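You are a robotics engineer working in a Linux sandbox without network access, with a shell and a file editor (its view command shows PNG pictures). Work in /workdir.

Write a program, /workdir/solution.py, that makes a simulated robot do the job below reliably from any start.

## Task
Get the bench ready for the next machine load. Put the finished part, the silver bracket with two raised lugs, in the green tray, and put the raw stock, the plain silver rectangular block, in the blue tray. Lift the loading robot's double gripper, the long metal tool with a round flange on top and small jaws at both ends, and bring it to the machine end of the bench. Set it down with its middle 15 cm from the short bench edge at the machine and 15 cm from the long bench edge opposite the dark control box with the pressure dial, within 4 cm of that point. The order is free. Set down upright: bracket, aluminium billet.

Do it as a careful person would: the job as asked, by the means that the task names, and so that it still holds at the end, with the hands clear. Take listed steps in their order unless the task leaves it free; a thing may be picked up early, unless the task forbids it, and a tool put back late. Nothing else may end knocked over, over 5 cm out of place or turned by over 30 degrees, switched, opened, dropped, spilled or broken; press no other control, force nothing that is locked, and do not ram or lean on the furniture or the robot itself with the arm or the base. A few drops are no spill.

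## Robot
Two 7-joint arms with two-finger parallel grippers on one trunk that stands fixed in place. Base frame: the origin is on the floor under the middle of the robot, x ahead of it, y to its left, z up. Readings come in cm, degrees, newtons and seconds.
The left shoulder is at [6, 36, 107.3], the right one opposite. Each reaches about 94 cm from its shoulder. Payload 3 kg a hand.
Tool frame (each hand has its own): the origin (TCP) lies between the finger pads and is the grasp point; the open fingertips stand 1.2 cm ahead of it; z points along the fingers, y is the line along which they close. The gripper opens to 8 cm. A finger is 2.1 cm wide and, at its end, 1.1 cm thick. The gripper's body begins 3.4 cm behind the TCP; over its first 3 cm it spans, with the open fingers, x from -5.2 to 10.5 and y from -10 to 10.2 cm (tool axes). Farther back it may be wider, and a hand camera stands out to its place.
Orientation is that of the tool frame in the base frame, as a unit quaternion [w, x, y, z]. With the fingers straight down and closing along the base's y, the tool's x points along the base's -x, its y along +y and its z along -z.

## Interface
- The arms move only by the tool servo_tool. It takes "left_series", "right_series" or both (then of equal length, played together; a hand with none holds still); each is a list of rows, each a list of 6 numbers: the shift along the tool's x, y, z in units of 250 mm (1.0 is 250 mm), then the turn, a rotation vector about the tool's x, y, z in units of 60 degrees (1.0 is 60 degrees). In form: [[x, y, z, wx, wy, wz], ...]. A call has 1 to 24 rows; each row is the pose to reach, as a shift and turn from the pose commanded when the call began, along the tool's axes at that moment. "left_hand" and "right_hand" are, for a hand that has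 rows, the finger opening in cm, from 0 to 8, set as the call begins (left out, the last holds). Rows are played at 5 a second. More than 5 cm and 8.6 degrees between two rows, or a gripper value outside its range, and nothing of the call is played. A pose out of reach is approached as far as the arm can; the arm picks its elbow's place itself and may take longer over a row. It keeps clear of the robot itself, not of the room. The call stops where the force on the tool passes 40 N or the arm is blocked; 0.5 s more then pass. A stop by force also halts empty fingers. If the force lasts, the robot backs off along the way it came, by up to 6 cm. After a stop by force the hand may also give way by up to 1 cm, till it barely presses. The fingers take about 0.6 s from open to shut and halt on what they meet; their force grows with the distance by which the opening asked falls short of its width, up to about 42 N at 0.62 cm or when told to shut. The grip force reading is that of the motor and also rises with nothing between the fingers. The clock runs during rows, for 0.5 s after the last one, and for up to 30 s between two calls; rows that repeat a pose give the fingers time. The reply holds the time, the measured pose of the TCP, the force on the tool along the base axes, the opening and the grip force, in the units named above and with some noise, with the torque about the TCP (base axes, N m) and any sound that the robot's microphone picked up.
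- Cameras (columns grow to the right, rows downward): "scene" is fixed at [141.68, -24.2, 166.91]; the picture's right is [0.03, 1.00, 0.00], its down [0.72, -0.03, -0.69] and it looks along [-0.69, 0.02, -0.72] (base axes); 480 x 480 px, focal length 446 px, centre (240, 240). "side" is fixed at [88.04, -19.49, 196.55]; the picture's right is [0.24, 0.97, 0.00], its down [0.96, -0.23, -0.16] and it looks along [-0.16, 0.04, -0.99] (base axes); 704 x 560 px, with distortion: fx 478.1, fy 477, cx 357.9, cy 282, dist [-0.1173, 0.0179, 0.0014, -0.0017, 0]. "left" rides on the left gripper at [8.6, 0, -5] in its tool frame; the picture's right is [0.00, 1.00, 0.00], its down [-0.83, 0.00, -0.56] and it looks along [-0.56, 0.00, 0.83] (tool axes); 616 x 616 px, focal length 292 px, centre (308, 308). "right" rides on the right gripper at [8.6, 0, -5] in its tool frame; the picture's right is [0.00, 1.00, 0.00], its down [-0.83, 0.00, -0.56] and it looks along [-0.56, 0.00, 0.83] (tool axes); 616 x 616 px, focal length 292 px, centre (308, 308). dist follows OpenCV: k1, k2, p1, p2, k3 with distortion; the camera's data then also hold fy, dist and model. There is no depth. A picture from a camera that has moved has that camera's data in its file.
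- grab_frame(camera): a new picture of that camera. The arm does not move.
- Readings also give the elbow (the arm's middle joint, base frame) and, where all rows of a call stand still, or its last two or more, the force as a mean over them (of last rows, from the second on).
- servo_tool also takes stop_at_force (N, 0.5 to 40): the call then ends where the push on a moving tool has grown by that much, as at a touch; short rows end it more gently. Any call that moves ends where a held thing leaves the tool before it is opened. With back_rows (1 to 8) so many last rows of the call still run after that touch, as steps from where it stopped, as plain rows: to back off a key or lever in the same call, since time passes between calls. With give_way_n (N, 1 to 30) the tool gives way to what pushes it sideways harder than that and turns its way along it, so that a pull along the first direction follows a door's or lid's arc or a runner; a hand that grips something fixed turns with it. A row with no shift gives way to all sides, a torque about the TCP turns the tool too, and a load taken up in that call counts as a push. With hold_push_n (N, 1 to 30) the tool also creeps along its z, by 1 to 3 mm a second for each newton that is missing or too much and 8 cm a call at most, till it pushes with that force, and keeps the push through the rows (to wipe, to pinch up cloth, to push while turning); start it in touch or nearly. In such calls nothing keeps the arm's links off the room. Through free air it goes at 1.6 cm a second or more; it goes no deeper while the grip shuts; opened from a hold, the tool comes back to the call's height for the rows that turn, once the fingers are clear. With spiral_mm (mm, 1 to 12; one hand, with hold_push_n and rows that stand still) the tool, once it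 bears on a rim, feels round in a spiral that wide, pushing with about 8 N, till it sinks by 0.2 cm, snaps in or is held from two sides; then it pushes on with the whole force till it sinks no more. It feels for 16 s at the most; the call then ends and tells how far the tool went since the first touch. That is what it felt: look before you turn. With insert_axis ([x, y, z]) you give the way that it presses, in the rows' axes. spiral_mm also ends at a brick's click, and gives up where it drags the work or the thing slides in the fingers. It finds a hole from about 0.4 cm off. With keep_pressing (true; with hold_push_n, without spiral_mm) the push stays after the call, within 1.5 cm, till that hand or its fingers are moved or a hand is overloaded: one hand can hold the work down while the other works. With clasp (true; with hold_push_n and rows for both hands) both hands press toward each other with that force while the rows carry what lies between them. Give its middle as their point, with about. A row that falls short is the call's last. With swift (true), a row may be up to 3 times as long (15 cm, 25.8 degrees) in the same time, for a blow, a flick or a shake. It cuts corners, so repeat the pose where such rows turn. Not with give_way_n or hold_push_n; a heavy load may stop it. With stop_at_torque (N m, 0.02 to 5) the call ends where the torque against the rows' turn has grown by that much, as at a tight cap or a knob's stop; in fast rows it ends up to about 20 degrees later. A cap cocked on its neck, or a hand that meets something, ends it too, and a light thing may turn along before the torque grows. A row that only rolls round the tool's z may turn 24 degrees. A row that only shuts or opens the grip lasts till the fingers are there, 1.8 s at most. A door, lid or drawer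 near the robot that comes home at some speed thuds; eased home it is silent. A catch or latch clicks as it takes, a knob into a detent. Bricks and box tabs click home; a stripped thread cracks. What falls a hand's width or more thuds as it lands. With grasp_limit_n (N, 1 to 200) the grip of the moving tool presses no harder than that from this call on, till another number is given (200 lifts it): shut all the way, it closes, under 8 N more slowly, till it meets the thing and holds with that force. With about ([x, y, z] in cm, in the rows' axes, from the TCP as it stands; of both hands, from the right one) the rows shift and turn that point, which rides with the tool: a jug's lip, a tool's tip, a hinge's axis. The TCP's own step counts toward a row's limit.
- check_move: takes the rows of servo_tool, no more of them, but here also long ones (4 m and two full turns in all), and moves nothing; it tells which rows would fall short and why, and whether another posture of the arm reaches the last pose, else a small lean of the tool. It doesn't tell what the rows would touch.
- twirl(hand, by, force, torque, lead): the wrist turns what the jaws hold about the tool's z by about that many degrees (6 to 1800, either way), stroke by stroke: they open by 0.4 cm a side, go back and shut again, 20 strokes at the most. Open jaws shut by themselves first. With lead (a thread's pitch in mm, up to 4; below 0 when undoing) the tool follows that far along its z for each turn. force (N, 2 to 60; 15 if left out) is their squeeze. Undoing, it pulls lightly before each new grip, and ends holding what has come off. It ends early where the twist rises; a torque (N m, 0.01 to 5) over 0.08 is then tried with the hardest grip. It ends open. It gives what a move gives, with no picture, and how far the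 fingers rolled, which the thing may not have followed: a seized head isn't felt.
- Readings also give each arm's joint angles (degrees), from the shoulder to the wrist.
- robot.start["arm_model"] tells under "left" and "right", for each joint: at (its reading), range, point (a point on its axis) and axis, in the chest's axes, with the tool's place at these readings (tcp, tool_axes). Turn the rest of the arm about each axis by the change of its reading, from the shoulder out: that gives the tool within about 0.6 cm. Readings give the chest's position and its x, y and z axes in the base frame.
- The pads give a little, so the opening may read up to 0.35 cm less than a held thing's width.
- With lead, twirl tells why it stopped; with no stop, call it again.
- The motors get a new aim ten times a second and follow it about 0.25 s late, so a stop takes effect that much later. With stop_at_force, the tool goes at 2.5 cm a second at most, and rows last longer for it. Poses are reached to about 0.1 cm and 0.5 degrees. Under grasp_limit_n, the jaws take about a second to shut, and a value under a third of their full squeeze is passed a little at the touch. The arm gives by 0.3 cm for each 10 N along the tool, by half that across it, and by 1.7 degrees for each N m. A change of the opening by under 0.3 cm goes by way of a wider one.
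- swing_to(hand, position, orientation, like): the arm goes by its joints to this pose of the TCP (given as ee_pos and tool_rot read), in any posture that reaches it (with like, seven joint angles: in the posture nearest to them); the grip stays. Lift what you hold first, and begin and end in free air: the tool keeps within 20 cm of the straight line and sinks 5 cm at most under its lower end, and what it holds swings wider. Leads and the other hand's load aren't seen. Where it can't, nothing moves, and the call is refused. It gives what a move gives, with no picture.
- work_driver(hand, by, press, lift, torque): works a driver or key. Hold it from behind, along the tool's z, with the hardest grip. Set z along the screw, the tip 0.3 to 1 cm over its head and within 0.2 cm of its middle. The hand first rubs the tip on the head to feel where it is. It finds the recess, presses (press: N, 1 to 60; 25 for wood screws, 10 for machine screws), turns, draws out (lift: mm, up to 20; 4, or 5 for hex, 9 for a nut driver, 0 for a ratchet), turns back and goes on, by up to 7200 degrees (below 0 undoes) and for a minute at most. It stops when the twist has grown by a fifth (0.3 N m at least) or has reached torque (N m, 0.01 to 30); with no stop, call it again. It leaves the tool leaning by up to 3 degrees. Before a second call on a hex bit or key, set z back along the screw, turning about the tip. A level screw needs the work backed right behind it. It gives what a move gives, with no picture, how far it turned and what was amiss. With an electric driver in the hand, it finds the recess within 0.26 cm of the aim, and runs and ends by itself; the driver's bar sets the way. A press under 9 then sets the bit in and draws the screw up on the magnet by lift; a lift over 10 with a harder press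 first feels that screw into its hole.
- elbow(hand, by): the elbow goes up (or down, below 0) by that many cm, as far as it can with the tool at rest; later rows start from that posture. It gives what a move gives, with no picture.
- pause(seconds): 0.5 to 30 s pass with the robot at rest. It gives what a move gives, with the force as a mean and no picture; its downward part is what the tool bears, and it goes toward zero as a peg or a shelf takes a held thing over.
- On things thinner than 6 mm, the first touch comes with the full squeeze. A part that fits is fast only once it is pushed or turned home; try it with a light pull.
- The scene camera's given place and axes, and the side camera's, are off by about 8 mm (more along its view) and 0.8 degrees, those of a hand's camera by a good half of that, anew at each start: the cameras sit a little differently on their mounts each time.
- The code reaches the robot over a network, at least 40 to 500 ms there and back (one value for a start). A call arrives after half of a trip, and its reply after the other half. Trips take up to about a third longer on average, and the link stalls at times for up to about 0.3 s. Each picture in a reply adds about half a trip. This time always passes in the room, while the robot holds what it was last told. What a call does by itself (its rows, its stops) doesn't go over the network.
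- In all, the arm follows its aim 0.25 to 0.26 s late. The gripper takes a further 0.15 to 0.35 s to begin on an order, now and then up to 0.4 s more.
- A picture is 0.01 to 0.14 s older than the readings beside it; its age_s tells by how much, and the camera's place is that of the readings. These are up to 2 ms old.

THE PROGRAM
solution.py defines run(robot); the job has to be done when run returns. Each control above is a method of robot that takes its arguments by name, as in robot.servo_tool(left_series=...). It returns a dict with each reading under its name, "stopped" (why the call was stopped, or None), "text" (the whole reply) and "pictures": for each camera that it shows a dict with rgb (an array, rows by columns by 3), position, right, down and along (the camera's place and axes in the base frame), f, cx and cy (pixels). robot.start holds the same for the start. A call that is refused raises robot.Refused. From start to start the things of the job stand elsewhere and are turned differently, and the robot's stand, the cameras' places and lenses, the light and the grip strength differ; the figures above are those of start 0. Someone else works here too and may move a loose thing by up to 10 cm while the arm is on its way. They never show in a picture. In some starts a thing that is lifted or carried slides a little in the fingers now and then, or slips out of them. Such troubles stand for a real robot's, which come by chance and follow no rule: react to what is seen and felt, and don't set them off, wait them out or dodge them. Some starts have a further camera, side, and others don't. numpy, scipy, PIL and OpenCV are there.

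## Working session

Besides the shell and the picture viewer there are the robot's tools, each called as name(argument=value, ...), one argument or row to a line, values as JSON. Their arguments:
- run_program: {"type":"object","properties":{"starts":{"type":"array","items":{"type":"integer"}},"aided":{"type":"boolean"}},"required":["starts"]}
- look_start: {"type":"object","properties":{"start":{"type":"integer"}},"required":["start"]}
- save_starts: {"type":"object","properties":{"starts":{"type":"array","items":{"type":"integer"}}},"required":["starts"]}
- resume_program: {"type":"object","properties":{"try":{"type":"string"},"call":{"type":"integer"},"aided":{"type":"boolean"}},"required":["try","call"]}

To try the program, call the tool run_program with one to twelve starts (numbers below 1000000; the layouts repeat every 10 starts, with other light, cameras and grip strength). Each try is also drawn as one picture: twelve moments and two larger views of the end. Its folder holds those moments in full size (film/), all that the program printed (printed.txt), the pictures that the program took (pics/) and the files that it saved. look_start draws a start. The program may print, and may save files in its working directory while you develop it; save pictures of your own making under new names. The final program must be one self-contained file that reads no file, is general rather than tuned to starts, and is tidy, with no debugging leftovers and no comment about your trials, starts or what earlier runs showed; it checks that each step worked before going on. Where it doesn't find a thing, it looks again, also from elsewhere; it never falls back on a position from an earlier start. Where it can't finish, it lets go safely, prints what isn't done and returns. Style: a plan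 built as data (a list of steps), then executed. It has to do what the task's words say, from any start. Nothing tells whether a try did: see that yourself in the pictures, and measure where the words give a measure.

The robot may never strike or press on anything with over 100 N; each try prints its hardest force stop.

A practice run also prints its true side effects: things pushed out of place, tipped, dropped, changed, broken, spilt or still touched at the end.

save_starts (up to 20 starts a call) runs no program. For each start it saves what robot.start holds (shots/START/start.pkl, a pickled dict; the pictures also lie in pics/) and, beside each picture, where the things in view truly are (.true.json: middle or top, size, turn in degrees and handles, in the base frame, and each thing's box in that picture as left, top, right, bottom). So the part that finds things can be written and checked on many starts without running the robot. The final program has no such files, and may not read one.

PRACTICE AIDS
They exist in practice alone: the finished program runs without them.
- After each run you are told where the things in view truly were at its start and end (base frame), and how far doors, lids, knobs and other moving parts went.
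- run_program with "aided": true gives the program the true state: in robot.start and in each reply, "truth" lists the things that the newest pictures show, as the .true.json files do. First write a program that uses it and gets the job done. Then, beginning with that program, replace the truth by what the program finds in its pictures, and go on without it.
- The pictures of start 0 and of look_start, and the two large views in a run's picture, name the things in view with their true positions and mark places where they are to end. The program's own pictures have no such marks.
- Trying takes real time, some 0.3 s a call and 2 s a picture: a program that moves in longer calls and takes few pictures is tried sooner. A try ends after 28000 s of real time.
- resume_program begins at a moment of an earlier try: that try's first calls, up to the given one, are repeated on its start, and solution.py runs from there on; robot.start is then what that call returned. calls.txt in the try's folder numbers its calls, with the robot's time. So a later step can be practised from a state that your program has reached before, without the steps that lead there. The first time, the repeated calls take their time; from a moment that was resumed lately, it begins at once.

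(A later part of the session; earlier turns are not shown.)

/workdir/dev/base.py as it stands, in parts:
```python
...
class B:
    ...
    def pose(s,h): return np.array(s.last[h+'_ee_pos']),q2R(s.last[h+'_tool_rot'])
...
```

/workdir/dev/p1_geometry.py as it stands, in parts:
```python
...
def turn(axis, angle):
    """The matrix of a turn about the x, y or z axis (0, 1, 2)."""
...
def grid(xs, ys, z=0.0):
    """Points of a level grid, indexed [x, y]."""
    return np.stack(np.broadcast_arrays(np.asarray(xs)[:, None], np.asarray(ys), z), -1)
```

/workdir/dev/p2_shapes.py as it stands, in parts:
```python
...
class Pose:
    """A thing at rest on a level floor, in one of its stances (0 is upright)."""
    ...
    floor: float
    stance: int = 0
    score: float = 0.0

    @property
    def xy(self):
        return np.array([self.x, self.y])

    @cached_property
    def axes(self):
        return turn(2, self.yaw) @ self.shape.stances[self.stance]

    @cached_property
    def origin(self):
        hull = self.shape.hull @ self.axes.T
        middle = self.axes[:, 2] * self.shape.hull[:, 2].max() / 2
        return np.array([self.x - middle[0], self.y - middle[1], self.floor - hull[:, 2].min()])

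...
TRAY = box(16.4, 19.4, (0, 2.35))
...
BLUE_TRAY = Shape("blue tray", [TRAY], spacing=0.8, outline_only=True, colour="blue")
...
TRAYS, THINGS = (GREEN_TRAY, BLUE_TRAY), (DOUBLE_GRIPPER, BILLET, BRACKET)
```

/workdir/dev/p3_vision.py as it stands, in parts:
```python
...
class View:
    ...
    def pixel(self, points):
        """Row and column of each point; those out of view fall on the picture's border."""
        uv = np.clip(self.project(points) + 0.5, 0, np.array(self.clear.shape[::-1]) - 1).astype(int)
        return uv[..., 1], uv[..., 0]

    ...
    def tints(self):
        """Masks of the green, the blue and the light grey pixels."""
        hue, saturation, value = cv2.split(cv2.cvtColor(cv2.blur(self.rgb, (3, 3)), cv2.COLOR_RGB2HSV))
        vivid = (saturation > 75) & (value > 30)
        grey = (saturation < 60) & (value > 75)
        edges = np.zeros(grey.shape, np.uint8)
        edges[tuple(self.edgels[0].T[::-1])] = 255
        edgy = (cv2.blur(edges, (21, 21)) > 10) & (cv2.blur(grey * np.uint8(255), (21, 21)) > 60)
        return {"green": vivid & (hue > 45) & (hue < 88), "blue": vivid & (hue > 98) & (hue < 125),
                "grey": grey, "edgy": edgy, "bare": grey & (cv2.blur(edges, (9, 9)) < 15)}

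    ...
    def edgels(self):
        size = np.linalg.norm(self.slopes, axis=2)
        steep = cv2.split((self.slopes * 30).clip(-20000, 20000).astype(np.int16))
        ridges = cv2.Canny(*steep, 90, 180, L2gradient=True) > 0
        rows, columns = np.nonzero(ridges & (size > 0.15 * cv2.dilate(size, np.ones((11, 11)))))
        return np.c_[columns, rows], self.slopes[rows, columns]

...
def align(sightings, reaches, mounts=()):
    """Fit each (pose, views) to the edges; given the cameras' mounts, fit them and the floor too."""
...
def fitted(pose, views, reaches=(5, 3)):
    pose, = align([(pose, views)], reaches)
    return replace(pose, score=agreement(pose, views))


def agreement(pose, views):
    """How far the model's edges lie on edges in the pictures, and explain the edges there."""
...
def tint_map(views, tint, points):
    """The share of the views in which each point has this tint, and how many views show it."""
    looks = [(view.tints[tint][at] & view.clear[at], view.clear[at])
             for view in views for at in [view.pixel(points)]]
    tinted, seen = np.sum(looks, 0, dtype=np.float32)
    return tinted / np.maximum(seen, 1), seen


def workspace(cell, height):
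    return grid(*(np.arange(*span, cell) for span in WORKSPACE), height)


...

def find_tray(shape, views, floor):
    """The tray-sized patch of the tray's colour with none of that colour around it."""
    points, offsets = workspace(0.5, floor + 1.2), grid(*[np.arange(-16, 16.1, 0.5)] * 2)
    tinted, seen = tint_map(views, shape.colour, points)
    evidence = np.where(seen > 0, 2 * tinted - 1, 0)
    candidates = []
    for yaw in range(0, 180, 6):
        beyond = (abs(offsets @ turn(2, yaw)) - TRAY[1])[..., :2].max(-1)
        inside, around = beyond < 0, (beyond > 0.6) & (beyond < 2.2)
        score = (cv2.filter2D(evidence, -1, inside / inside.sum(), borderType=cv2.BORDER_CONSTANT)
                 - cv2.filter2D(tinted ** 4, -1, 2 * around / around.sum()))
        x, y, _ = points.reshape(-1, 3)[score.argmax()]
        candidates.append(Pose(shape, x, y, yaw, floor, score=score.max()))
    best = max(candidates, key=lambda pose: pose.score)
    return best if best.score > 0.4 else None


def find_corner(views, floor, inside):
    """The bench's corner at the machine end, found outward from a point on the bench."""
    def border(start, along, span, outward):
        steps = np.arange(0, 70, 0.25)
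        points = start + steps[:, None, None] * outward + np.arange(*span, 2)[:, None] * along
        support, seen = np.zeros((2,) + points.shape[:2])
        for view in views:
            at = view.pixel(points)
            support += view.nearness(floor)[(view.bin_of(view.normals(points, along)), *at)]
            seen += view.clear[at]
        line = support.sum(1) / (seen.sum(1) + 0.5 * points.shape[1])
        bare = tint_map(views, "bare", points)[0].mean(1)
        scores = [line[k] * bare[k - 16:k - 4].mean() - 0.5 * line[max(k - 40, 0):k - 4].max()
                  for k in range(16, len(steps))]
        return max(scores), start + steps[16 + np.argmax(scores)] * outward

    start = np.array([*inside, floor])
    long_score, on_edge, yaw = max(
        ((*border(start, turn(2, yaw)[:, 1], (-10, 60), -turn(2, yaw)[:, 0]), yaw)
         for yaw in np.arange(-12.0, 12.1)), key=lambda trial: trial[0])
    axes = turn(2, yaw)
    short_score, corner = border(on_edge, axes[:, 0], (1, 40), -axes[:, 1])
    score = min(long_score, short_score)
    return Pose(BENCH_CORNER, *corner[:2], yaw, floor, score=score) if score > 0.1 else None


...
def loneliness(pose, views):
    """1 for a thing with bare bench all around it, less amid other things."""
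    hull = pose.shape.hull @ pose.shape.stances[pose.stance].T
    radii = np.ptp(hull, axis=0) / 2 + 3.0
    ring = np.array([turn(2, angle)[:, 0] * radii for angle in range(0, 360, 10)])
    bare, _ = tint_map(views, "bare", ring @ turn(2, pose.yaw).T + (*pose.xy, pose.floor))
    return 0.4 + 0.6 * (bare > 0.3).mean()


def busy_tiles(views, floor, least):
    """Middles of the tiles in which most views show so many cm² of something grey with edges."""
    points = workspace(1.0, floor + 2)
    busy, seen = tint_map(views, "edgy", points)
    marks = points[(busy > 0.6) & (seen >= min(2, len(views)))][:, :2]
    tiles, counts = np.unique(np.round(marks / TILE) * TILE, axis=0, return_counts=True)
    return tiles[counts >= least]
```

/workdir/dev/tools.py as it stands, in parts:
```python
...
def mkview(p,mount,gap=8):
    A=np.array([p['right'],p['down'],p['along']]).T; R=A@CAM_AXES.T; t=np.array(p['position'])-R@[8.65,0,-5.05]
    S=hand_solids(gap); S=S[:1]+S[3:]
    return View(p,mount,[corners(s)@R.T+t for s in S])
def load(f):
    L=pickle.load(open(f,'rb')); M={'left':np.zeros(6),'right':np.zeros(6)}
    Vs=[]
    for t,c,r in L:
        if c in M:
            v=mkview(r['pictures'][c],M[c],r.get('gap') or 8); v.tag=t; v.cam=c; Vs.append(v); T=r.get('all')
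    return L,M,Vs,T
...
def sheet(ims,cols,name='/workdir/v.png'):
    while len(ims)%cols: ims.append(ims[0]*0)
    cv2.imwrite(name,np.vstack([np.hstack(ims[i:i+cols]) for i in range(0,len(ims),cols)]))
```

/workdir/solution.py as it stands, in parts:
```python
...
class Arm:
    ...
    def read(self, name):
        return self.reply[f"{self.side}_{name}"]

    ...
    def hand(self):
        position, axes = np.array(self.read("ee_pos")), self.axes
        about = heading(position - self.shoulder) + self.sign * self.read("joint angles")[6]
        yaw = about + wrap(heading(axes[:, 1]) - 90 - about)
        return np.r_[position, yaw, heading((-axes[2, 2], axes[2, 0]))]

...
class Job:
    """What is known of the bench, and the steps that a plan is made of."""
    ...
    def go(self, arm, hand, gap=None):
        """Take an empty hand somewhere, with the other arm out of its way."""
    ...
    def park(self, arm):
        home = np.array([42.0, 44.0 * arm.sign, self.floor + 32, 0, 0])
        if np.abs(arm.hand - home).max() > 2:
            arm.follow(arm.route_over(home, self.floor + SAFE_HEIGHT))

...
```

View /workdir/runs/008_start39/film.png

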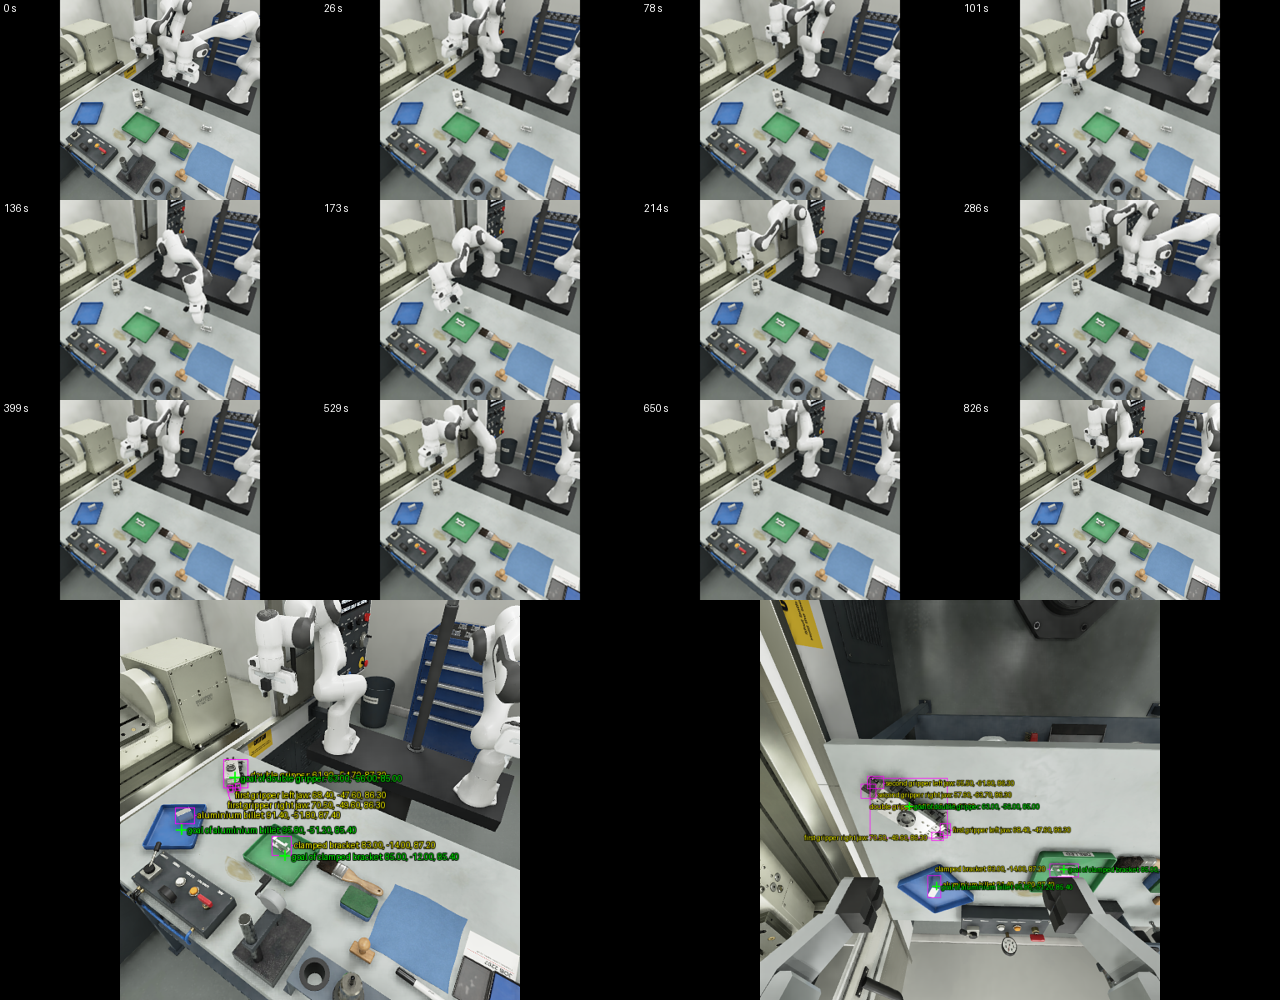

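```bash
cd /workdir; grep -E 'recognise|survey|done|tray upd' runs/008_start39/debug.txt | cut -c1-330 | head -40; echo; grep -E 'recognise|survey|done|tray upd' runs/008_start40/debug.txt | cut -c1-200 | head -12;  grep -E 'recognise|survey|choose' runs/008_start38/debug.txt | cut -c1-170
```

```text
  [21] recognise 9v 73t 26s double gripper (64.4,-31.4) yaw 47 st 0 sc 0.53 err 1.53 0.4 [(0, 0.21), (0, 0.17), (0, 0.2)]
  [21] recognise 9v 109t 13s billet (70.9,-16.6) yaw 98 st 0 sc 0.68 err 0.07 0.5 [(0, 0.23), (0, 0.23), (0, 0.19)]
  [21] recognise 9v 109t 28s bracket (63.1,25.3) yaw 101 st 0 sc 0.66 err 0.11 0.3 [(0, 0.25), (0, 0.24), (0, 0.2)]
  [21] survey 83s floor 85.14 green tray (85.0,-12.1) yaw 0 st 0 sc 0.94 err 0.07 0.0; blue tray (95.7,-51.2) yaw 124 st 0 sc 0.81 err 0.06 -0.3; bench corner (48.0,-70.7) yaw -0 st 0 sc 0.45; double gripper (64.4,-31.4) yaw 47 st 0 sc 0.53 err 1.52 0.5; billet (70.9,-16.6) yaw 98 st 0 sc 0.68 err 0.07 0.5; bracket (63.1,25.3) y
done: look over the bench
  [38] recognise 1v 4t 2s double gripper (62.7,-56.1) yaw 48 st 0 sc 0.26 err 1.62 0.0 [(0, 0.15), (0, 0.13), (0, 0.12)]
  [42] recognise 2v 18t 6s double gripper (63.1,-55.7) yaw 48 st 0 sc 0.57 err 1.53 -0.2 [(0, 0.24), (0, 0.15), (0, 0.18)]
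done: bring the double gripper to its place
  [60] recognise 1v 4t 1s bracket (83.1,-14.1) yaw 86 st 0 sc 0.66 err 0.18 0.4 [(1, 0.26), (0, 0.26), (0, 0.22)]
done: bring the bracket to its place
  [77] recognise 1v 5t 2s billet (91.3,-51.7) yaw 159 st 0 sc 0.74 err 0.10 -0.0 [(1, 0.39), (2, 0.38), (0, 0.29)]
done: bring the billet to its place
  [81] recognise 2v 18t 7s double gripper (63.0,-55.7) yaw 48 st 0 sc 0.63 err 1.46 -0.3 [(0, 0.31), (0, 0.18), (0, 0.14)]
done: see the double gripper at its place
  [85] recognise 2v 16t 10s bracket (82.4,-24.3) yaw -0 st 1 sc 0.39 err 10.34 -86.4 [(0, 0.69), (1, 0.31), (1, 0.33)]
  [105] recognise 9v 83t 38s double gripper (63.0,-55.7) yaw 48 st 0 sc 0.51 err 1.50 -0.3 [(0, 0.24), (0, 0.14), (0, 0.21)]
  [105] recognise 9v 122t 72s billet (91.4,-51.8) yaw 159 st 0 sc 0.67 err 0.04 -0.2 [(1, 0.27), (1, 0.26), (1, 0.26)]
  [105] recognise 9v 121t 90s bracket (98.7,24.9) yaw 88 st 0 sc 0.32 err 41.92 1.8 [(1, 0.26), (1, 0.26), (1, 0.24)]
  [109] recognise 2v 10t 7s bracket (98.8,24.8) yaw 283 st 1 sc 0.27 err 41.85 17.5 [(0, 0.29), (1, 0.25), (1, 0.24)]
  [113] recognise 2v 10t 6s bracket (98.9,24.8) yaw 88 st 0 sc 0.30 err 41.93 2.4 [(1, 0.24), (1, 0.28), (0, 0.3)]
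  [117] recognise 2v 17t 11s bracket (81.3,5.9) yaw 275 st 1 sc 0.32 err 19.95 9.3 [(1, 0.31), (1, 0.34), (1, 0.28)]
  [117] survey 253s floor 84.96 green tray (85.0,-12.1) yaw 0 st 0 sc 0.77 err 0.06 0.0; blue tray (95.8,-51.3) yaw 124 st 0 sc 0.65 err 0.08 -0.5; bench corner (48.0,-70.7) yaw -0 st 0 sc 0.37; double gripper (63.0,-55.7) yaw 48 st 0 sc 0.51 err 1.50 -0.3; billet (91.4,-51.8) yaw 159 st 0 sc 0.67 err 0.04 -0.3
  [138] recognise 9v 82t 34s double gripper (63.1,-55.7) yaw 48 st 0 sc 0.50 err 1.52 -0.4 [(0, 0.23), (0, 0.2), (0, 0.17)]
  [138] recognise 9v 112t 56s billet (45.7,-65.0) yaw -0 st 1 sc 0.47 err 47.60 20.9 [(1, 0.43), (1, 0.44), (1, 0.42)]
  [138] recognise 9v 112t 61s bracket (83.1,-14.1) yaw 86 st 0 sc 0.65 err 0.09 0.3 [(1, 0.35), (1, 0.35), (1, 0.24)]
  [138] survey 166s floor 85.05 green tray (85.0,-12.1) yaw -0 st 0 sc 0.66 err 0.06 -0.2; blue tray (95.8,-51.3) yaw 124 st 0 sc 0.51 err 0.09 -0.4; bench corner (48.0,-70.7) yaw -0 st 0 sc 0.24; double gripper (63.1,-55.7) yaw 48 st 0 sc 0.50 err 1.53 -0.4; billet (45.7,-65.0) yaw 0 st 1 sc 0.47 err 47.59 21.1; bracket (83.1,-
done: see the bracket at its place
  [143] recognise 2v 12t 5s billet (58.4,-73.7) yaw 89 st 1 sc 0.36 err 39.61 -69.6 [(2, 0.32), (0, 0.28), (0, 0.28)]
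  [163] survey 8s floor 84.87 
  [183] recognise 9v 86t 22s double gripper (63.0,-55.7) yaw 48 st 0 sc 0.53 err 1.49 -0.5 [(0, 0.23), (0, 0.18), (0, 0.27)]
  [183] recognise 9v 122t 46s billet (80.8,65.9) yaw 16 st 2 sc 0.41 err 118.21 37.1 [(0, 0.47), (2, 0.43), (0, 0.31)]
  [183] recognise 9v 122t 60s bracket (95.3,59.1) yaw 88 st 1 sc 0.40 err 74.12 2.0 [(1, 0.33), (0, 0.32), (1, 0.29)]
  [187] recognise 2v 13t 3s billet (76.9,57.3) yaw 90 st 1 sc 0.28 err 110.05 -68.8 [(0, 0.3), (0, 0.27), (0, 0.25)]
  [191] recognise 2v 17t 5s billet (78.7,50.3) yaw 91 st 0 sc 0.46 err 102.88 -68.4 [(1, 0.35), (1, 0.34), (0, 0.27)]
  [195] recognise 2v 14t 7s bracket (95.2,59.0) yaw 89 st 1 sc 0.36 err 74.04 3.5 [(1, 0.39), (0, 0.32), (1, 0.39)]
  [199] recognise 2v 13t 5s bracket (83.4,50.9) yaw 84 st 1 sc 0.39 err 64.93 -1.7 [(1, 0.37), (1, 0.27), (0, 0.21)]
  [203] recognise 2v 17t 8s bracket (83.6,50.9) yaw 83 st 1 sc 0.38 err 64.91 -2.9 [(1, 0.29), (1, 0.28), (1, 0.2)]
  [203] survey 181s floor 84.88 green tray (85.1,-12.1) yaw -0 st 0 sc 0.71 err 0.08 -0.0; blue tray (95.8,-51.3) yaw 123 st 0 sc 0.64 err 0.11 -0.5; bench corner (48.0,-70.6) yaw -0 st 0 sc 0.35; double gripper (63.0,-55.7) yaw 48 st 0 sc 0.53 err 1.49 -0.4; billet (78.7,50.3) yaw 91 st 0 sc 0.46 err 102.88 -68.4
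  [208] recognise 2v 17t 5s billet (78.8,50.2) yaw 90 st 0 sc 0.48 err 102.82 -68.7 [(1, 0.34), (1, 0.26), (1, 0.3)]
  [213] recognise 2v 17t 5s billet (78.8,50.3) yaw 90 st 0 sc 0.46 err 102.82 -68.6 [(1, 0.34), (1, 0.26), (1, 0.3)]

  [21] recognise 9v 70t 24s double gripper (60.4,-28.9) yaw 71 st 0 sc 0.55 err 1.49 -0.0 [(0, 0.2), (0, 0.16), (0, 0.22)]
  [21] recognise 9v 101t 12s billet (68.8,16.0) yaw 56 st 0 sc 0.65 err 0.10 0.3 [(0, 0.28), (0, 0.23), (0, 0.23)]
  [21] recognise 9v 101t 26s bracket (62.7,9.0) yaw 171 st 0 sc 0.70 err 0.15 -0.3 [(0, 0.23), (0, 0.19), (0, 0.23)]
  [21] survey 78s floor 84.94 green tray (79.7,-15.3) yaw 93 st 0 sc 0.93 err 0.12 -0.5; blue tray (91.4,-53.6) yaw 69 st 0 sc 0.74 err 0.17 -0.6; bench corner (48.1,-75.5) yaw -0 st 0 sc 0.37; double
done: look over the bench
  [38] recognise 1v 6t 1s double gripper (63.2,-60.5) yaw 71 st 0 sc 0.57 err 1.41 0.2 [(0, 0.14), (0, 0.13), (0, 0.12)]
done: bring the double gripper to its place
  [55] recognise 1v 4t 1s bracket (79.8,-15.1) yaw 171 st 0 sc 0.70 err 0.15 0.1 [(1, 0.29), (0, 0.3), (1, 0.18)]
done: bring the bracket to its place
  [73] recognise 1v 5t 1s billet (88.5,-52.5) yaw -3 st 0 sc 0.71 err 0.14 0.1 [(2, 0.48), (1, 0.33), (2, 0.25)]
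done: bring the billet to its place
  [77] recognise 2v 21t 7s double gripper (63.2,-60.4) yaw 71 st 0 sc 0.66 err 1.42 -0.1 [(0, 0.24), (0, 0.17), (0, 0.17)]
  [21] survey 11s floor 84.85 
  [42] recognise 9v 84t 33s double gripper (58.3,-1.7) yaw 31 st 0 sc 0.47 err 1.55 -0.1 [(0, 0.22), (0, 0.15), (0, 0.13)]
  [42] recognise 9v 113t 53s billet (52.7,17.6) yaw 12 st 0 sc 0.52 err 0.25 -0.3 [(2, 0.31), (0, 0.28), (2, 0.28)]
  [42] recognise 9v 115t 67s bracket (62.1,32.6) yaw 92 st 0 sc 0.60 err 0.24 -0.4 [(1, 0.26), (1, 0.26), (1, 0.21)]
  [42] survey 166s floor 85.02 green tray (80.7,-21.1) yaw 169 st 0 sc 0.96 err 0.18 0.2; blue tray (99.3,-52.0) yaw 10 st 0 sc 0.59 err 0.25 -0.1; bench corner (48.3,-70
  [44] choose 0s right w 6.2 open 8 pick [58.2 -1.8 88.4 31.   0. ] put [ 63.3 -55.7  88.4  31.    0. ] cost 0.2 AtPoint
  [60] recognise 1v 4t 1s double gripper (63.4,-55.9) yaw 31 st 0 sc 0.53 err 1.60 -0.0 [(0, 0.16), (0, 0.14), (0, 0.12)]
  [69] choose 5s left w 0.8 open 3.8 pick [ 62.   32.6  87.2 -88.4   0. ] put [ 60.    6.   87.2 -88.4   0. ] cost 3.2 OnFreeBench
  [84] recognise 1v 3t 1s bracket (60.1,6.1) yaw 92 st 0 sc 0.65 err 0.25 0.0 [(1, 0.27), (0, 0.24), (0, 0.2)]
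  [86] choose 2s right w 0.8 open 3.8 pick [60.1  6.1 87.2 92.   0. ] put [ 80.7 -21.1  87.6  92.    0. ] cost 0.5 InTray
  [102] recognise 1v 4t 2s bracket (80.9,-21.2) yaw 92 st 0 sc 0.66 err 0.21 0.2 [(1, 0.18), (1, 0.24), (0, 0.22)]
  [103] choose 3s right w 2.2 open 5.2 pick [ 52.8  17.6  87.9 191.9  36. ] put [ 94.8 -48.8  88.3 176.9  36. ] cost 10.4 InTray
  [120] recognise 1v 4t 2s billet (94.5,-48.8) yaw -3 st 0 sc 0.74 err 0.02 -0.1 [(2, 0.59), (2, 0.22), (1, 0.24)]
  [124] recognise 2v 17t 8s double gripper (63.4,-55.8) yaw 31 st 0 sc 0.67 err 1.53 0.0 [(0, 0.23), (0, 0.2), (0, 0.18)]
  [128] recognise 2v 19t 14s bracket (80.9,-21.1) yaw 92 st 0 sc 0.78 err 0.19 0.2 [(1, 0.34), (1, 0.29), (1, 0.29)]
  [132] recognise 2v 7t 5s billet (94.6,-48.9) yaw -3 st 0 sc 0.71 err 0.15 -0.1 [(1, 0.33), (1, 0.33), (1, 0.32)]
```

```bash
cd /workdir; cat dev/p[1-6]_*.py > solution.py; cat >> solution.py <<'E'

def run(robot):
    job=Job(robot); job.floor=85.; out=[]
    arm=job.arms['right']; job.active=arm; job.park(job.arms['left'])
    def show(tag): out.append(f"{tag:8s} hand {arm.hand.round(0)} elbow {np.round(arm.read('elbow'))} j {np.round(arm.read('joint angles'))}")
    old=arm.play
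    def play(*a,**k):
        r=old(*a,**k); show('' if not r else r[:40]); return r
    arm.play=play
    show('start')
    for k in range(2):
        shift = np.array([3, 4, 3, 15, 5]) * (0, 1, -1)[k % 3] + (0, 0, 85, 0, 0)
        for h in Job.SURVEY[0][1]+shift: job.go(arm,h)
        job.park(arm)
        for h in ((63,25,95,101,-25),(83,-14,95,86,-25),(91,-51,97,158,30),(66,23,97,175,22),(87,-49,97,175,22)): job.go(arm,h)
        job.park(arm)
    for by in (3,10,-3):
        arm.reply=robot.elbow(hand='right',by=by); show(f'elb{by}'); out.append(arm.reply['text'][:200].replace('\n',' '))
    open('arm.txt','w').write('\n'.join(out)); print(robot.start['arm_model']['right'])
E
```

```text
(no output)
```

run_program(
  starts=[35],
  aided=true,
)

```text
start 35: the program ran to its end; ended at 119 s after 32 calls; force stops 0; side effects: none; picture: runs/009_start35/film.png
truly, at the start (base frame, cm): clamped bracket middle [54.5, 17.0, 86.8], turned 139.0 degrees; out tray top [85.0, -22.0, 85.4], turned 180.0 degrees; aluminium billet middle [51.4, -12.8, 87.0], turned -50.0 degrees; tray top [88.8, -46.3, 85.4], turned -165.0 degrees; double gripper middle [60.8, -31.6, 87.3], turned -38.0 degrees; loading bench top top [84.0, -10.0, 85.0], turned -180.0 degrees; first gripper left jaw middle [53.3, -25.7, 86.3], slid to 0.0 (shut 0.0, open 0.5); first gripper right jaw middle [55.1, -23.4, 86.3], slid to 0.0 (shut 0.0, open 0.5); second gripper left jaw middle [68.3, -37.6, 86.3], slid to 0.0 (shut 0.0, open 0.5); second gripper right jaw middle [70.1, -35.3, 86.3], slid to 0.0 (shut 0.0, open 0.5); chip brush middle [80.5, 1.2, 85.8], turned -90.0 degrees
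truly, at the end (base frame, cm): clamped bracket middle [54.5, 17.0, 86.8], turned 139.0 degrees; out tray top [85.0, -22.0, 85.4], turned 180.0 degrees; aluminium billet middle [51.4, -12.8, 87.0], turned -50.0 degrees; tray top [88.8, -46.3, 85.4], turned -165.0 degrees; double gripper middle [60.8, -31.6, 87.3], turned -38.0 degrees; loading bench top top [84.0, -10.0, 85.0], turned -180.0 degrees; first gripper left jaw middle [53.3, -25.7, 86.3], slid to 0.0 (shut 0.0, open 0.5); first gripper right jaw middle [55.1, -23.4, 86.3], slid to 0.0 (shut 0.0, open 0.5); second gripper left jaw middle [68.3, -37.6, 86.3], slid to 0.0 (shut 0.0, open 0.5); second gripper right jaw middle [70.1, -35.3, 86.3], slid to 0.0 (shut 0.0, open 0.5)
truly, parts that move: first gripper left jaw slides from 0 (shut) to 5 (open) mm: 0 at the start, 0 to 0 on the way, 0 at the end; first gripper right jaw slides from 0 (shut) to 5 (open) mm: 0 at the start, 0 to 0 on the way, 0 at the end; second gripper left jaw slides from 0 (shut) to 5 (open) mm: 0 at the start, 0 to 0 on the way, 0 at the end; second gripper right jaw slides from 0 (shut) to 5 (open) mm: 0 at the start, 0 to 0 on the way, 0 at the end; gauge lift lever turns from 0 (shut) to 55 (open) degrees: -0 at the start, -0 to -0 on the way, -0 at the end; bench scale tare button slides from 0 (shut) to 2 (open) mm: -0 at the start, -0 to -0 on the way, -0 at the end; gauge plunger slides from 0 (shut) to 25 (open) mm: -0 at the start, -0 to -0 on the way, -0 at the end; air valve turns from 0 (shut) to 90 (open) degrees: 90 at the start, 90 to 90 on the way, 90 at the end
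{'at': [-2.98, -25.37, -0.46, 130.28, -0.2, 75.09, -3.35], 'range': [[-164.0, 164.0], [-99.0, 99.0], [-164.0, 164.0], [6.0, 174.0], [-164.0, 164.0], [-33.0, 179.0], [-209.0, 119.0]], 'point': [[6.0, -36.0, 0.0], [6.0, -36.0, 0.0], [-7.52, -35.3, 28.55], [-0.08, -35.75, 32.09], [39.08, -38.06, 30.18], [39.08, -38.06, 30.18], [47.87, -38.57, 19.48]], 'axis': [[0.0, 0.0, 1.0], [0.0519, 0.9987, 0.0], [-0.4279, 0.0223, 0.9035], [0.0591, 0.9982, 0.0034], [0.9647, -0.0562, -0.2573], [0.0582, 0.9983, 0.0001], [0.0001, 0.0001, -1.0]], 'slides': [False, False, False, False, False, False, False], 'tcp': [47.87, -38.57, 9.48], 'tool_axes': [[-1.0, -0.0002, -0.0001], [-0.0002, 1.0, 0.0001], [0.0001, 0.0001, -1.0]]}
```

```bash
cd /workdir; cat $(ls -d runs/*start35 | tail -1)/arm.txt | sed 's/\. / /g; s/  */ /g; s/\.\]/]/g'
```

```text
start hand [ 48 -39 117 -0 0] elbow [ -0 -36 139] j [ -3 -25 -0 130 -0 75 -3]
 hand [ 60 -45 117 -25 10] elbow [ 16 -38 139] j [-8 3 -3 98 3 88 14]
 hand [ 68 -26 113 -75 10] elbow [ 21 -35 136] j [ 4 14 2 92 10 77 79]
 hand [ 62 -12 110 -0 -10] elbow [ 16 -32 138] j [ 12 4 12 111 -6 55 28]
 hand [ 68 -45 113 70 -0] elbow [ 21 -38 137] j [ -8 12 0 94 0 74 -78]
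 hand [ 70 -28 115 150 20] elbow [ 18 -35 138] j [ -0 6 11 104 -17 56 -132]
 hand [ 56 -36 116 75 10] elbow [ 9 -35 140] j [ -4 -10 7 116 -8 76 -70]
 hand [ 42 -44 117 -0 0] elbow [ -5 -32 138] j [-18 -34 5 137 3 78 -15]
 hand [ 63 25 95 101 -25] elbow [ 31 -18 116] j [ 28 61 30 52 -5 57 -58]
 hand [ 83 -14 95 86 -25] elbow [ 37 -35 119] j [ -4 56 28 60 2 62 -76]
 hand [ 91 -51 97 158 30] elbow [ 36 -44 119] j [ -20 56 18 60 -32 40 -152]
 hand [ 66 23 97 175 22] elbow [ 29 -14 116] j [ 38 62 25 44 -43 67 -114]
 hand [ 87 -49 97 175 22] elbow [ 33 -46 122] j [ -29 51 30 70 -28 44 -171]
 hand [ 65 -46 107 88 11] elbow [ 18 -38 138] j [-24 8 17 109 -15 63 -88]
 hand [ 42 -44 117 -0 0] elbow [ -3 -28 137] j [-31 -36 15 137 9 78 -20]
 hand [ 63 -41 120 -10 15] elbow [ 21 -40 136] j [-27 15 26 79 -4 102 9]
 hand [ 71 -22 116 -60 15] elbow [ 27 -36 132] j [-13 26 28 73 3 89 73]
 hand [ 65 -8 113 15 -5] elbow [ 22 -33 136] j [ -7 17 38 93 -13 69 18]
 hand [ 71 -41 116 85 5] elbow [ 23 -41 135] j [-32 20 36 83 -17 82 -80]
 hand [ 73 -24 118 165 25] elbow [ 20 -37 137] j [ -34 14 51 97 -28 54 -138]
 hand [ 58 -34 118 83 12] elbow [ 10 -32 139] j [-41 -10 44 111 -6 78 -79]
 hand [ 42 -44 117 -0 -0] elbow [ -1 -21 136] j [-51 -41 29 137 19 81 -31]
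 hand [ 63 25 95 101 -25] elbow [ 33 -19 114] j [ 20 69 51 49 -28 61 -51]
 hand [ 83 -14 95 86 -25] elbow [ 37 -39 117] j [-17 64 53 60 -24 63 -66]
 hand [ 91 -51 97 158 30] elbow [ 35 -48 118] j [ -32 61 42 60 -56 46 -143]
 hand [ 66 23 97 175 22] elbow [ 29 -14 113] j [ 32 69 44 37 -61 74 -113]
 hand [ 87 -49 97 175 22] elbow [ 32 -51 120] j [ -42 58 51 70 -51 50 -162]
 hand [ 64 -47 107 87 11] elbow [ 18 -42 137] j [-58 12 54 110 -23 65 -82]
 hand [ 42 -44 117 -0 -0] elbow [ 1 -18 135] j [-61 -45 36 136 25 84 -36]
elb3 hand [ 42 -44 117 -0 -0] elbow [ -2 -25 137] j [-41 -38 22 137 14 79 -26]
t: 116.2 left_ee_pos: [41.94, 44.02, 117.31] left_tool_rot: [0.0, 0.0, 1.0, 0.0] left_ft_force: [-0.9, -1.3, -0.2] left_ft_torque: [-0.01, 0.01, 0.01] left_finger_gap: 7.99 left_gripper_force: 0.0 lef
elb10 hand [ 42 -44 117 -0 -0] elbow [ -3 -28 138] j [-30 -36 14 137 8 78 -20]
t: 117.3 left_ee_pos: [41.94, 44.03, 117.31] left_tool_rot: [0.0, 0.0, 1.0, 0.0] left_ft_force: [0.8, -0.2, -0.5] left_ft_torque: [-0.03, 0.0, 0.01] left_finger_gap: 7.99 left_gripper_force: 0.2 left_
elb-3 hand [ 42 -44 117 -0 -0] elbow [ 1 -19 135] j [-58 -43 34 136 23 83 -34]
t: 119.0 left_ee_pos: [41.95, 44.06, 117.3] left_tool_rot: [0.0, 0.0, 1.0, 0.0] left_ft_force: [-0.4, -0.1, -0.7] left_ft_torque: [0.0, 0.02, 0.0] left_finger_gap: 7.99 left_gripper_force: 0.0 left_jo
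```

```bash
cd /workdir; export OMP_NUM_THREADS=1 OPENBLAS_NUM_THREADS=1; cat > dev/t5.py <<'E'
exec(open('/workdir/dev/tools.py').read())
import time
def first9(run,k=0):
    L=pickle.load(open(f'/workdir/runs/{run}/log.pkl','rb'))[k:k+9]; M={'left':np.zeros(6),'right':np.zeros(6)}
    return M,[mkview(r['pictures'][c],M[c],r['gap']) for n,c,r in L],L[-1][2]['all']
if __name__=='__main__':
  for run in sys.argv[1:]:
    M,V,T=first9(run)
    for fl in (84.,):
        trays=[find_tray(t,V,fl) for t in TRAYS]; print(run,[t and (round(t.x),round(t.y),round(t.score,2)) for t in trays],T['out tray']['top'],T['tray']['top'])
        trays=align([(t,V) for t in trays if t],(16,12,8,5),list(M.values())); fl=trays[0].floor
        print('  ',fl,[m.round(2) for m in M.values()],[ (t.xy.round(1)) for t in trays])
        for t in trays: c=find_corner(V,fl,t.xy); print('   ',c and (c.xy.round(1),c.yaw,c.score))
E
python3 dev/t5.py 008_start38 008_start40 006_start30 008_start39
```

```text
008_start38 [(81, -22, np.float32(0.87)), (84, 35, np.float32(0.56))] [80.6, -21.0, 85.4] [99.1, -51.9, 85.4]
   84.86147027034865 [array([ 0.66,  0.01, -0.35, -0.5 , -0.27,  0.06]), array([ 0.05, -0.2 ,  0.62, -0.09, -0.13,  0.05])] [array([ 80.8, -21.1]), array([84.2, 32.5])]
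    (array([ 48.3, -70.9]), np.float64(0.0), np.float64(0.3511219055384436))
    None
008_start40 [(80, -16, np.float32(0.87)), (92, -54, np.float32(0.59))] [79.7, -15.4, 85.4] [91.4, -53.8, 85.4]
   84.66923080958188 [array([ 0.36, -0.36, -0.17, -0.03,  0.13, -0.12]), array([-0.03,  0.01, -0.06,  0.29, -0.45,  1.01])] [array([ 79.8, -15.3]), array([ 91.3, -53.7])]
    (array([ 48.1, -75.3]), np.float64(0.0), np.float64(0.3836398680226262))
    (array([ 48.1, -75.4]), np.float64(0.0), np.float64(0.3868178149828544))
006_start30 [(80, -16, np.float32(0.78)), (85, 32, np.float32(0.55))] [79.7, -15.4, 85.4] [91.4, -53.8, 85.4]
   85.0172203250604 [array([ 0.57,  0.46,  0.72, -0.02,  0.16,  0.5 ]), array([-0.61, -0.56,  0.51, -0.05,  0.17,  0.02])] [array([ 79.8, -15.3]), array([84.1, 30.7])]
    (array([ 48.3, -75.8]), np.float64(0.0), np.float64(0.38824913876050504))
    None
008_start39 [(86, -12, np.float32(0.8)), (98, -52, np.float32(0.57))] [85.0, -12.0, 85.4] [95.8, -51.2, 85.4]
   84.61671636241722 [array([ 0.1 , -0.59,  0.68, -0.12, -0.63,  0.24]), array([-0.  , -0.59,  1.01, -0.08, -0.39,  0.34])] [array([ 85.2, -12. ]), array([ 95.8, -51.5])]
    (array([ 48. , -70.8]), np.float64(0.0), np.float64(0.393944048477549))
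    (array([ 48.1, -70.7]), np.float64(0.0), np.float64(0.4545767766129517))
```

```bash
cd /workdir; export OMP_NUM_THREADS=1 OPENBLAS_NUM_THREADS=1; cat > dev/t6.py <<'E'
exec(open('/workdir/dev/t5.py').read().split("if __name__")[0])
runs=sorted(r.split('/')[-1] for r in glob.glob('/workdir/runs/00[5678]_*'))
ims=[]
for run in runs:
    try: M,V,T=first9(run)
    except Exception as e: continue
    if 'tray' not in T or 'loading bench top' not in T: continue
    c=np.array(T['loading bench top']['top']); cloth=c+(1.3,35.3,0); tray=np.array(T['tray']['top'])
    o=[]
    for p in (tray,cloth):
        P=grid(np.arange(-5,5.),np.arange(-5,5.))+p; S=[]
        for v in V:
            at=v.pixel(P); 
            if v.clear[at].all(): S.append(np.median(cv2.cvtColor(v.rgb[at],cv2.COLOR_RGB2HSV).reshape(-1,3),0))
        o.append(f"{len(S)} {np.min(S,0)} {np.max(S,0)}")
    print(run,' | '.join(o))
    if run in('008_start38','006_start30'):
        P=workspace(.25,86.2)
        top=np.sum([v.rgb[v.pixel(P)]*v.clear[v.pixel(P)][...,None].astype(float) for v in V],0)/np.maximum(np.sum([v.clear[v.pixel(P)] for v in V],0),1)[...,None]
        t,s=tint_map(V,'blue',P)
        ims+=[top[:,:,::-1].astype(np.uint8),np.dstack([t*255,s*28,t*255]).astype(np.uint8)]
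sheet(ims,2)
E
python3 dev/t6.py
```

```text
005_start20 4 [108. 108. 204.] [109. 137. 233.] | 3 [106.   90.  210.5] [106.  92. 236.]
005_start21 3 [108. 121. 192.] [108. 146. 220.] | 3 [106.  85. 170.] [106.  91. 201.]
005_start22 3 [108. 103. 188.] [108.  124.5 196. ] | 3 [106.  78. 176.] [106.  84. 190.]
005_start23 3 [107. 109. 188.] [108. 136. 206.] | 4 [104.  85. 186.] [105. 105. 192.]
005_start24 4 [108. 120. 172.] [108. 152. 205.] | 3 [106.  94. 182.] [106. 102. 191.]
005_start25 4 [107. 116. 195.] [108. 130. 224.] | 4 [105.  91. 169.] [106.  97. 213.]
005_start26 3 [108. 111. 185.] [109. 132. 216.] | 3 [105.  88. 173.] [106. 101. 183.]
005_start27 4 [107.5 125.5 185. ] [108. 134. 194.] | 3 [105.  95. 111.] [106. 110. 189.]
005_start28 2 [108. 114. 193.] [108.  141.  200.5] | 3 [106.  96. 178.] [106.  98. 221.]
005_start29 3 [108. 119. 169.] [108. 147. 197.] | 3 [106. 102. 168.] [106. 104. 219.]
006_start30 4 [107.  120.5 185. ] [109. 145. 211.] | 4 [105.  90. 170.] [106.  97. 207.]
007_start31 4 [107. 120. 190.] [108. 148. 207.] | 4 [105.   95.  178.5] [106.  99. 195.]
007_start32 3 [107. 112. 191.] [108. 135. 209.] | 4 [105.   99.  179.5] [105.  109.  190.5]
007_start33 3 [107. 123. 168.] [108. 147. 176.] | 5 [105.  60. 146.] [108.  98. 172.]
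007_start34 3 [107. 122. 175.] [108. 139. 198.] | 4 [105.  93. 174.] [105.  96. 195.]
008_start35 4 [107. 114. 181.] [108. 144. 195.] | 6 [105.  86. 170.] [105.  89. 209.]
008_start36 4 [108. 122. 180.] [108. 145. 198.] | 4 [106.   91.  186.5] [106.  99. 226.]
008_start37 2 [107. 132. 183.] [108. 149. 184.] | 4 [105.  97. 181.] [106. 100. 195.]
008_start38 2 [108. 130. 183.] [108. 150. 191.] | 4 [105.  89. 161.] [106. 108. 201.]
008_start39 3 [107.  116.  198.5] [108. 146. 228.] | 4 [105. 101. 189.] [105.5 111.  219.5]
008_start40 3 [107. 108. 195.] [108.  137.5 215. ] | 4 [105.  90. 173.] [106.  95. 211.]
008_start41 4 [108. 116. 162.] [108.  146.  193.5] | 4 [106.  91. 163.] [106.  94. 179.]
008_start42 3 [108. 113. 198.] [108. 135. 229.] | 4 [106.  94. 193.] [107.  98. 211.]
```

View /workdir/v.png

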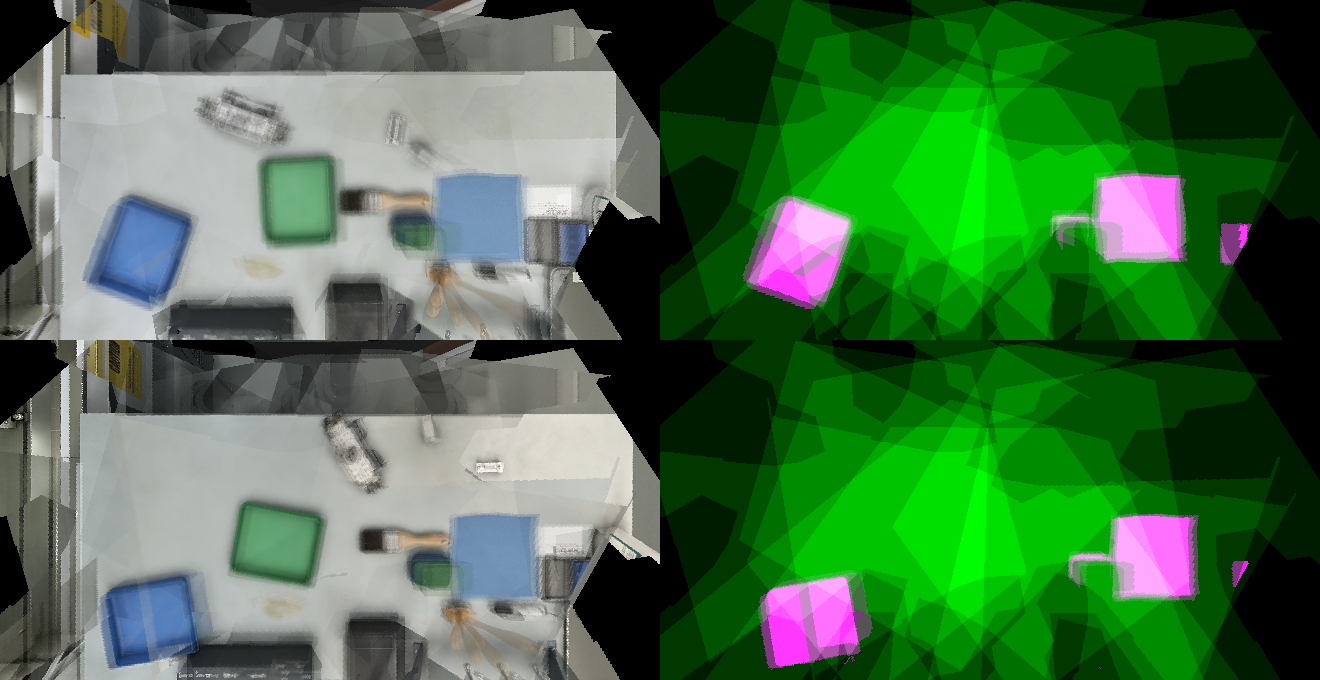

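```bash
cd /workdir; export OMP_NUM_THREADS=1 OPENBLAS_NUM_THREADS=1; cat > dev/ed.py <<'E'
def sub(f,a,b):
    import glob
    f=glob.glob(f'/workdir/dev/{f}*.py')[0]
    s=open(f).read(); assert s.count(a)==1,(f,s.count(a),a); open(f,'w').write(s.replace(a,b))
def between(f,a,b,new):
    import glob
    f=glob.glob(f'/workdir/dev/{f}*.py')[0]
    s=open(f).read(); assert s.count(a)==1,(f,s.count(a),a); i=s.index(a); j=s.index(b,i); open(f,'w').write(s[:i]+new+s[j:])
E
python3 - <<'E'
import sys; sys.path.insert(0,'dev')
from ed import *
between('p3','        """Masks of the green','    @cached_property\n    def slopes','''        """What kind of surface each pixel shows."""
        hue, saturation, value = cv2.split(cv2.cvtColor(cv2.blur(self.rgb, (3, 3)), cv2.COLOR_RGB2HSV))
        vivid, grey = (saturation > 75) & (value > 30), (saturation < 60) & (value > 75)
        green, blue = vivid & (hue > 45) & (hue < 88), vivid & (hue > 98) & (hue < 125)
        edges = np.zeros(grey.shape, np.uint8)
        edges[tuple(self.edgels[0].T[::-1])] = 255
        smooth = cv2.blur(edges, (9, 9)) < 15
        edgy = (cv2.blur(edges, (21, 21)) > 10) & (cv2.blur(grey * np.uint8(255), (21, 21)) > 60)
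        return {"green": green, "blue": blue, "saturation": saturation, "edgy": edgy,
                "bare": smooth & grey, "plain": smooth & grey | green | blue}

''')
sub('p3','view.tints[tint][at] & view.clear[at]','view.tints[tint][at] * view.clear[at]')
sub('p3','"""The share of the views in which each point has this tint, and how many views show it."""','"""The tint of each point as a mean over the views that show it, and their number."""')
between('p3','def find_tray','def find_corner','''def find_tray(shape, views, floor):
    """The most deeply coloured tray-sized patch of the tray's hue with none of that around it."""
    points, offsets = workspace(0.5, floor + 1.2), grid(*[np.arange(-16, 16.1, 0.5)] * 2)
    tinted, seen = tint_map(views, shape.colour, points)
    depth = cv2.blur(tint_map(views, "saturation", points)[0] ** 2 * tinted, (41, 41))
    evidence = np.where(seen > 0, 2 * tinted - 1, 0)
    candidates = []
    for yaw in range(0, 180, 6):
        beyond = (abs(offsets @ turn(2, yaw)) - TRAY[1])[..., :2].max(-1)
        inside, around = beyond < 0, (beyond > 0.6) & (beyond < 2.2)
        score = (cv2.filter2D(evidence, -1, inside / inside.sum(), borderType=cv2.BORDER_CONSTANT)
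                 - cv2.filter2D(tinted ** 4, -1, 2 * around / around.sum()))
        at = np.unravel_index((score * depth).argmax(), score.shape)
        candidates.append((score[at] * depth[at], Pose(shape, *points[at][:2], yaw, floor, score=score[at])))
    _, best = max(candidates, key=lambda candidate: candidate[0])
    return best if best.score > 0.3 else None


''')
between('p3','    """1 for a thing with bare bench','def busy_tiles','''    """1 for a thing with a plain floor all around it, less amid other things."""
    hull = pose.shape.hull @ pose.shape.stances[pose.stance].T
    radii = np.ptp(hull, axis=0) / 2 + 3.0
    ring = np.array([turn(2, angle)[:, 0] * radii for angle in range(0, 360, 10)])
    plain, _ = tint_map(views, "plain", ring @ turn(2, pose.yaw).T + (*pose.xy, pose.floor))
    return 0.4 + 0.6 * (plain > 0.3).mean()


''')
E
cat > dev/t7.py <<'E'
exec(open('/workdir/dev/t5.py').read().split("if __name__")[0])
runs=sorted(r.split('/')[-1] for r in glob.glob('/workdir/runs/00[5678]_*'))
for run in runs:
    M,V,T=first9(run)
    if 'tray' not in T: continue
    o=[]
    for fl in (83.,84.,86.):
        t=find_tray(BLUE_TRAY,V,fl); points=workspace(.5,fl+1.2); tinted,_=tint_map(V,'blue',points)
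        depth = cv2.blur(tint_map(V, "saturation", points)[0] ** 2 * tinted, (41, 41))
        o.append(f"{t and np.linalg.norm(t.xy-T['tray']['top'][:2]):.1f} {t.score:.2f} r{depth[:,:160].max()/depth[:,190:].max():.1f}")
    trays=align([(find_tray(t,V,84.),V) for t in TRAYS],(16,12,8,5),list(M.values()))
    c=np.array(T['loading bench top']['top'])+(1.3,35.3,0)
    print(run,' | '.join(o),[round(agreement(t,V),2) for t in trays],round(max(fitted(Pose(BLUE_TRAY,c[0]+dx,c[1]+dy,y,85.),V,(16,10,5,3)).score for y in (0,90) for dx in (-2,2) for dy in(-1,1)),2))
E
python3 dev/t7.py
```

```text
005_start20 6.0 0.45 r2.1 | 4.7 0.49 r2.0 | 0.9 0.93 r2.2 [np.float64(0.87), np.float64(0.38)] 0.3
005_start21 3.1 0.52 r2.3 | 2.0 0.60 r2.3 | 0.4 0.87 r2.5 [np.float64(0.83), np.float64(0.8)] 0.33
005_start22 7.1 0.43 r2.1 | 1.6 0.45 r2.1 | 0.2 0.77 r2.4 [np.float64(0.89), np.float64(0.72)] 0.42
005_start23 1.4 0.62 r2.0 | 0.9 0.84 r2.1 | 1.8 0.86 r2.2 [np.float64(0.77), np.float64(0.82)] 0.41
005_start24 5.0 0.39 r1.9 | 1.8 0.44 r2.0 | 0.8 0.96 r2.3 [np.float64(0.92), np.float64(0.89)] 0.38
005_start25 3.3 0.58 r1.8 | 1.7 0.65 r1.8 | 0.4 0.93 r2.2 [np.float64(0.84), np.float64(0.89)] 0.43
005_start26 1.8 0.59 r1.6 | 1.5 0.72 r1.7 | 0.3 0.95 r2.0 [np.float64(0.75), np.float64(0.85)] 0.45
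005_start27 5.1 0.52 r1.6 | 4.0 0.51 r1.6 | 1.0 0.65 r1.9 [np.float64(0.84), np.float64(0.78)] 0.36
005_start28 4.3 0.33 r1.9 | 4.8 0.46 r2.0 | 0.8 0.80 r2.3 [np.float64(0.9), np.float64(0.47)] 0.38
005_start29 2.9 0.43 r1.8 | 1.8 0.44 r1.8 | 0.4 0.85 r2.0 [np.float64(0.77), np.float64(0.59)] 0.37
006_start30 2.7 0.43 r2.0 | 1.3 0.46 r2.1 | 0.7 0.59 r2.3 [np.float64(0.84), np.float64(0.77)] 0.33
007_start31 2.9 0.66 r1.9 | 1.5 0.70 r1.9 | 0.3 0.94 r2.2 [np.float64(0.77), np.float64(0.78)] 0.34
007_start32 3.0 0.67 r1.3 | 1.6 0.70 r1.4 | 0.5 0.93 r1.8 [np.float64(0.89), np.float64(0.79)] 0.33
007_start33 1.6 0.80 r9.1 | 0.9 0.84 r10.2 | 0.2 0.94 r11.1 [np.float64(0.81), np.float64(0.84)] 0.34
007_start34 2.8 0.43 r1.9 | 1.7 0.49 r2.0 | 0.8 0.80 r2.3 [np.float64(0.88), np.float64(0.76)] 0.32
008_start35 2.1 0.79 r1.9 | 0.7 0.87 r2.1 | 0.4 0.93 r2.4 [np.float64(0.84), np.float64(0.88)] 0.38
008_start36 2.2 0.78 r2.1 | 0.9 0.87 r2.3 | 1.0 0.96 r3.0 [np.float64(0.79), np.float64(0.85)] 0.38
008_start37 1.6 0.74 r1.7 | 0.1 0.80 r1.9 | 2.0 0.78 r2.3 [np.float64(0.83), np.float64(0.7)] 0.3
008_start38 2.8 0.46 r2.0 | 1.2 0.45 r2.0 | 0.1 0.68 r2.4 [np.float64(0.92), np.float64(0.83)] 0.31
008_start39 3.6 0.71 r1.5 | 2.1 0.57 r1.5 | 0.7 0.81 r1.7 [np.float64(0.77), np.float64(0.83)] 0.44
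008_start40 2.7 0.51 r1.8 | 1.1 0.59 r1.9 | 0.9 0.91 r2.3 [np.float64(0.92), np.float64(0.87)] 0.38
008_start41 2.2 0.73 r1.9 | 1.5 0.81 r2.0 | 0.7 0.95 r2.4 [np.float64(0.8), np.float64(0.83)] 0.38
008_start42 2.0 0.69 r1.5 | 0.6 0.79 r1.6 | 1.2 0.93 r2.0 [np.float64(0.87), np.float64(0.85)] 0.3
```

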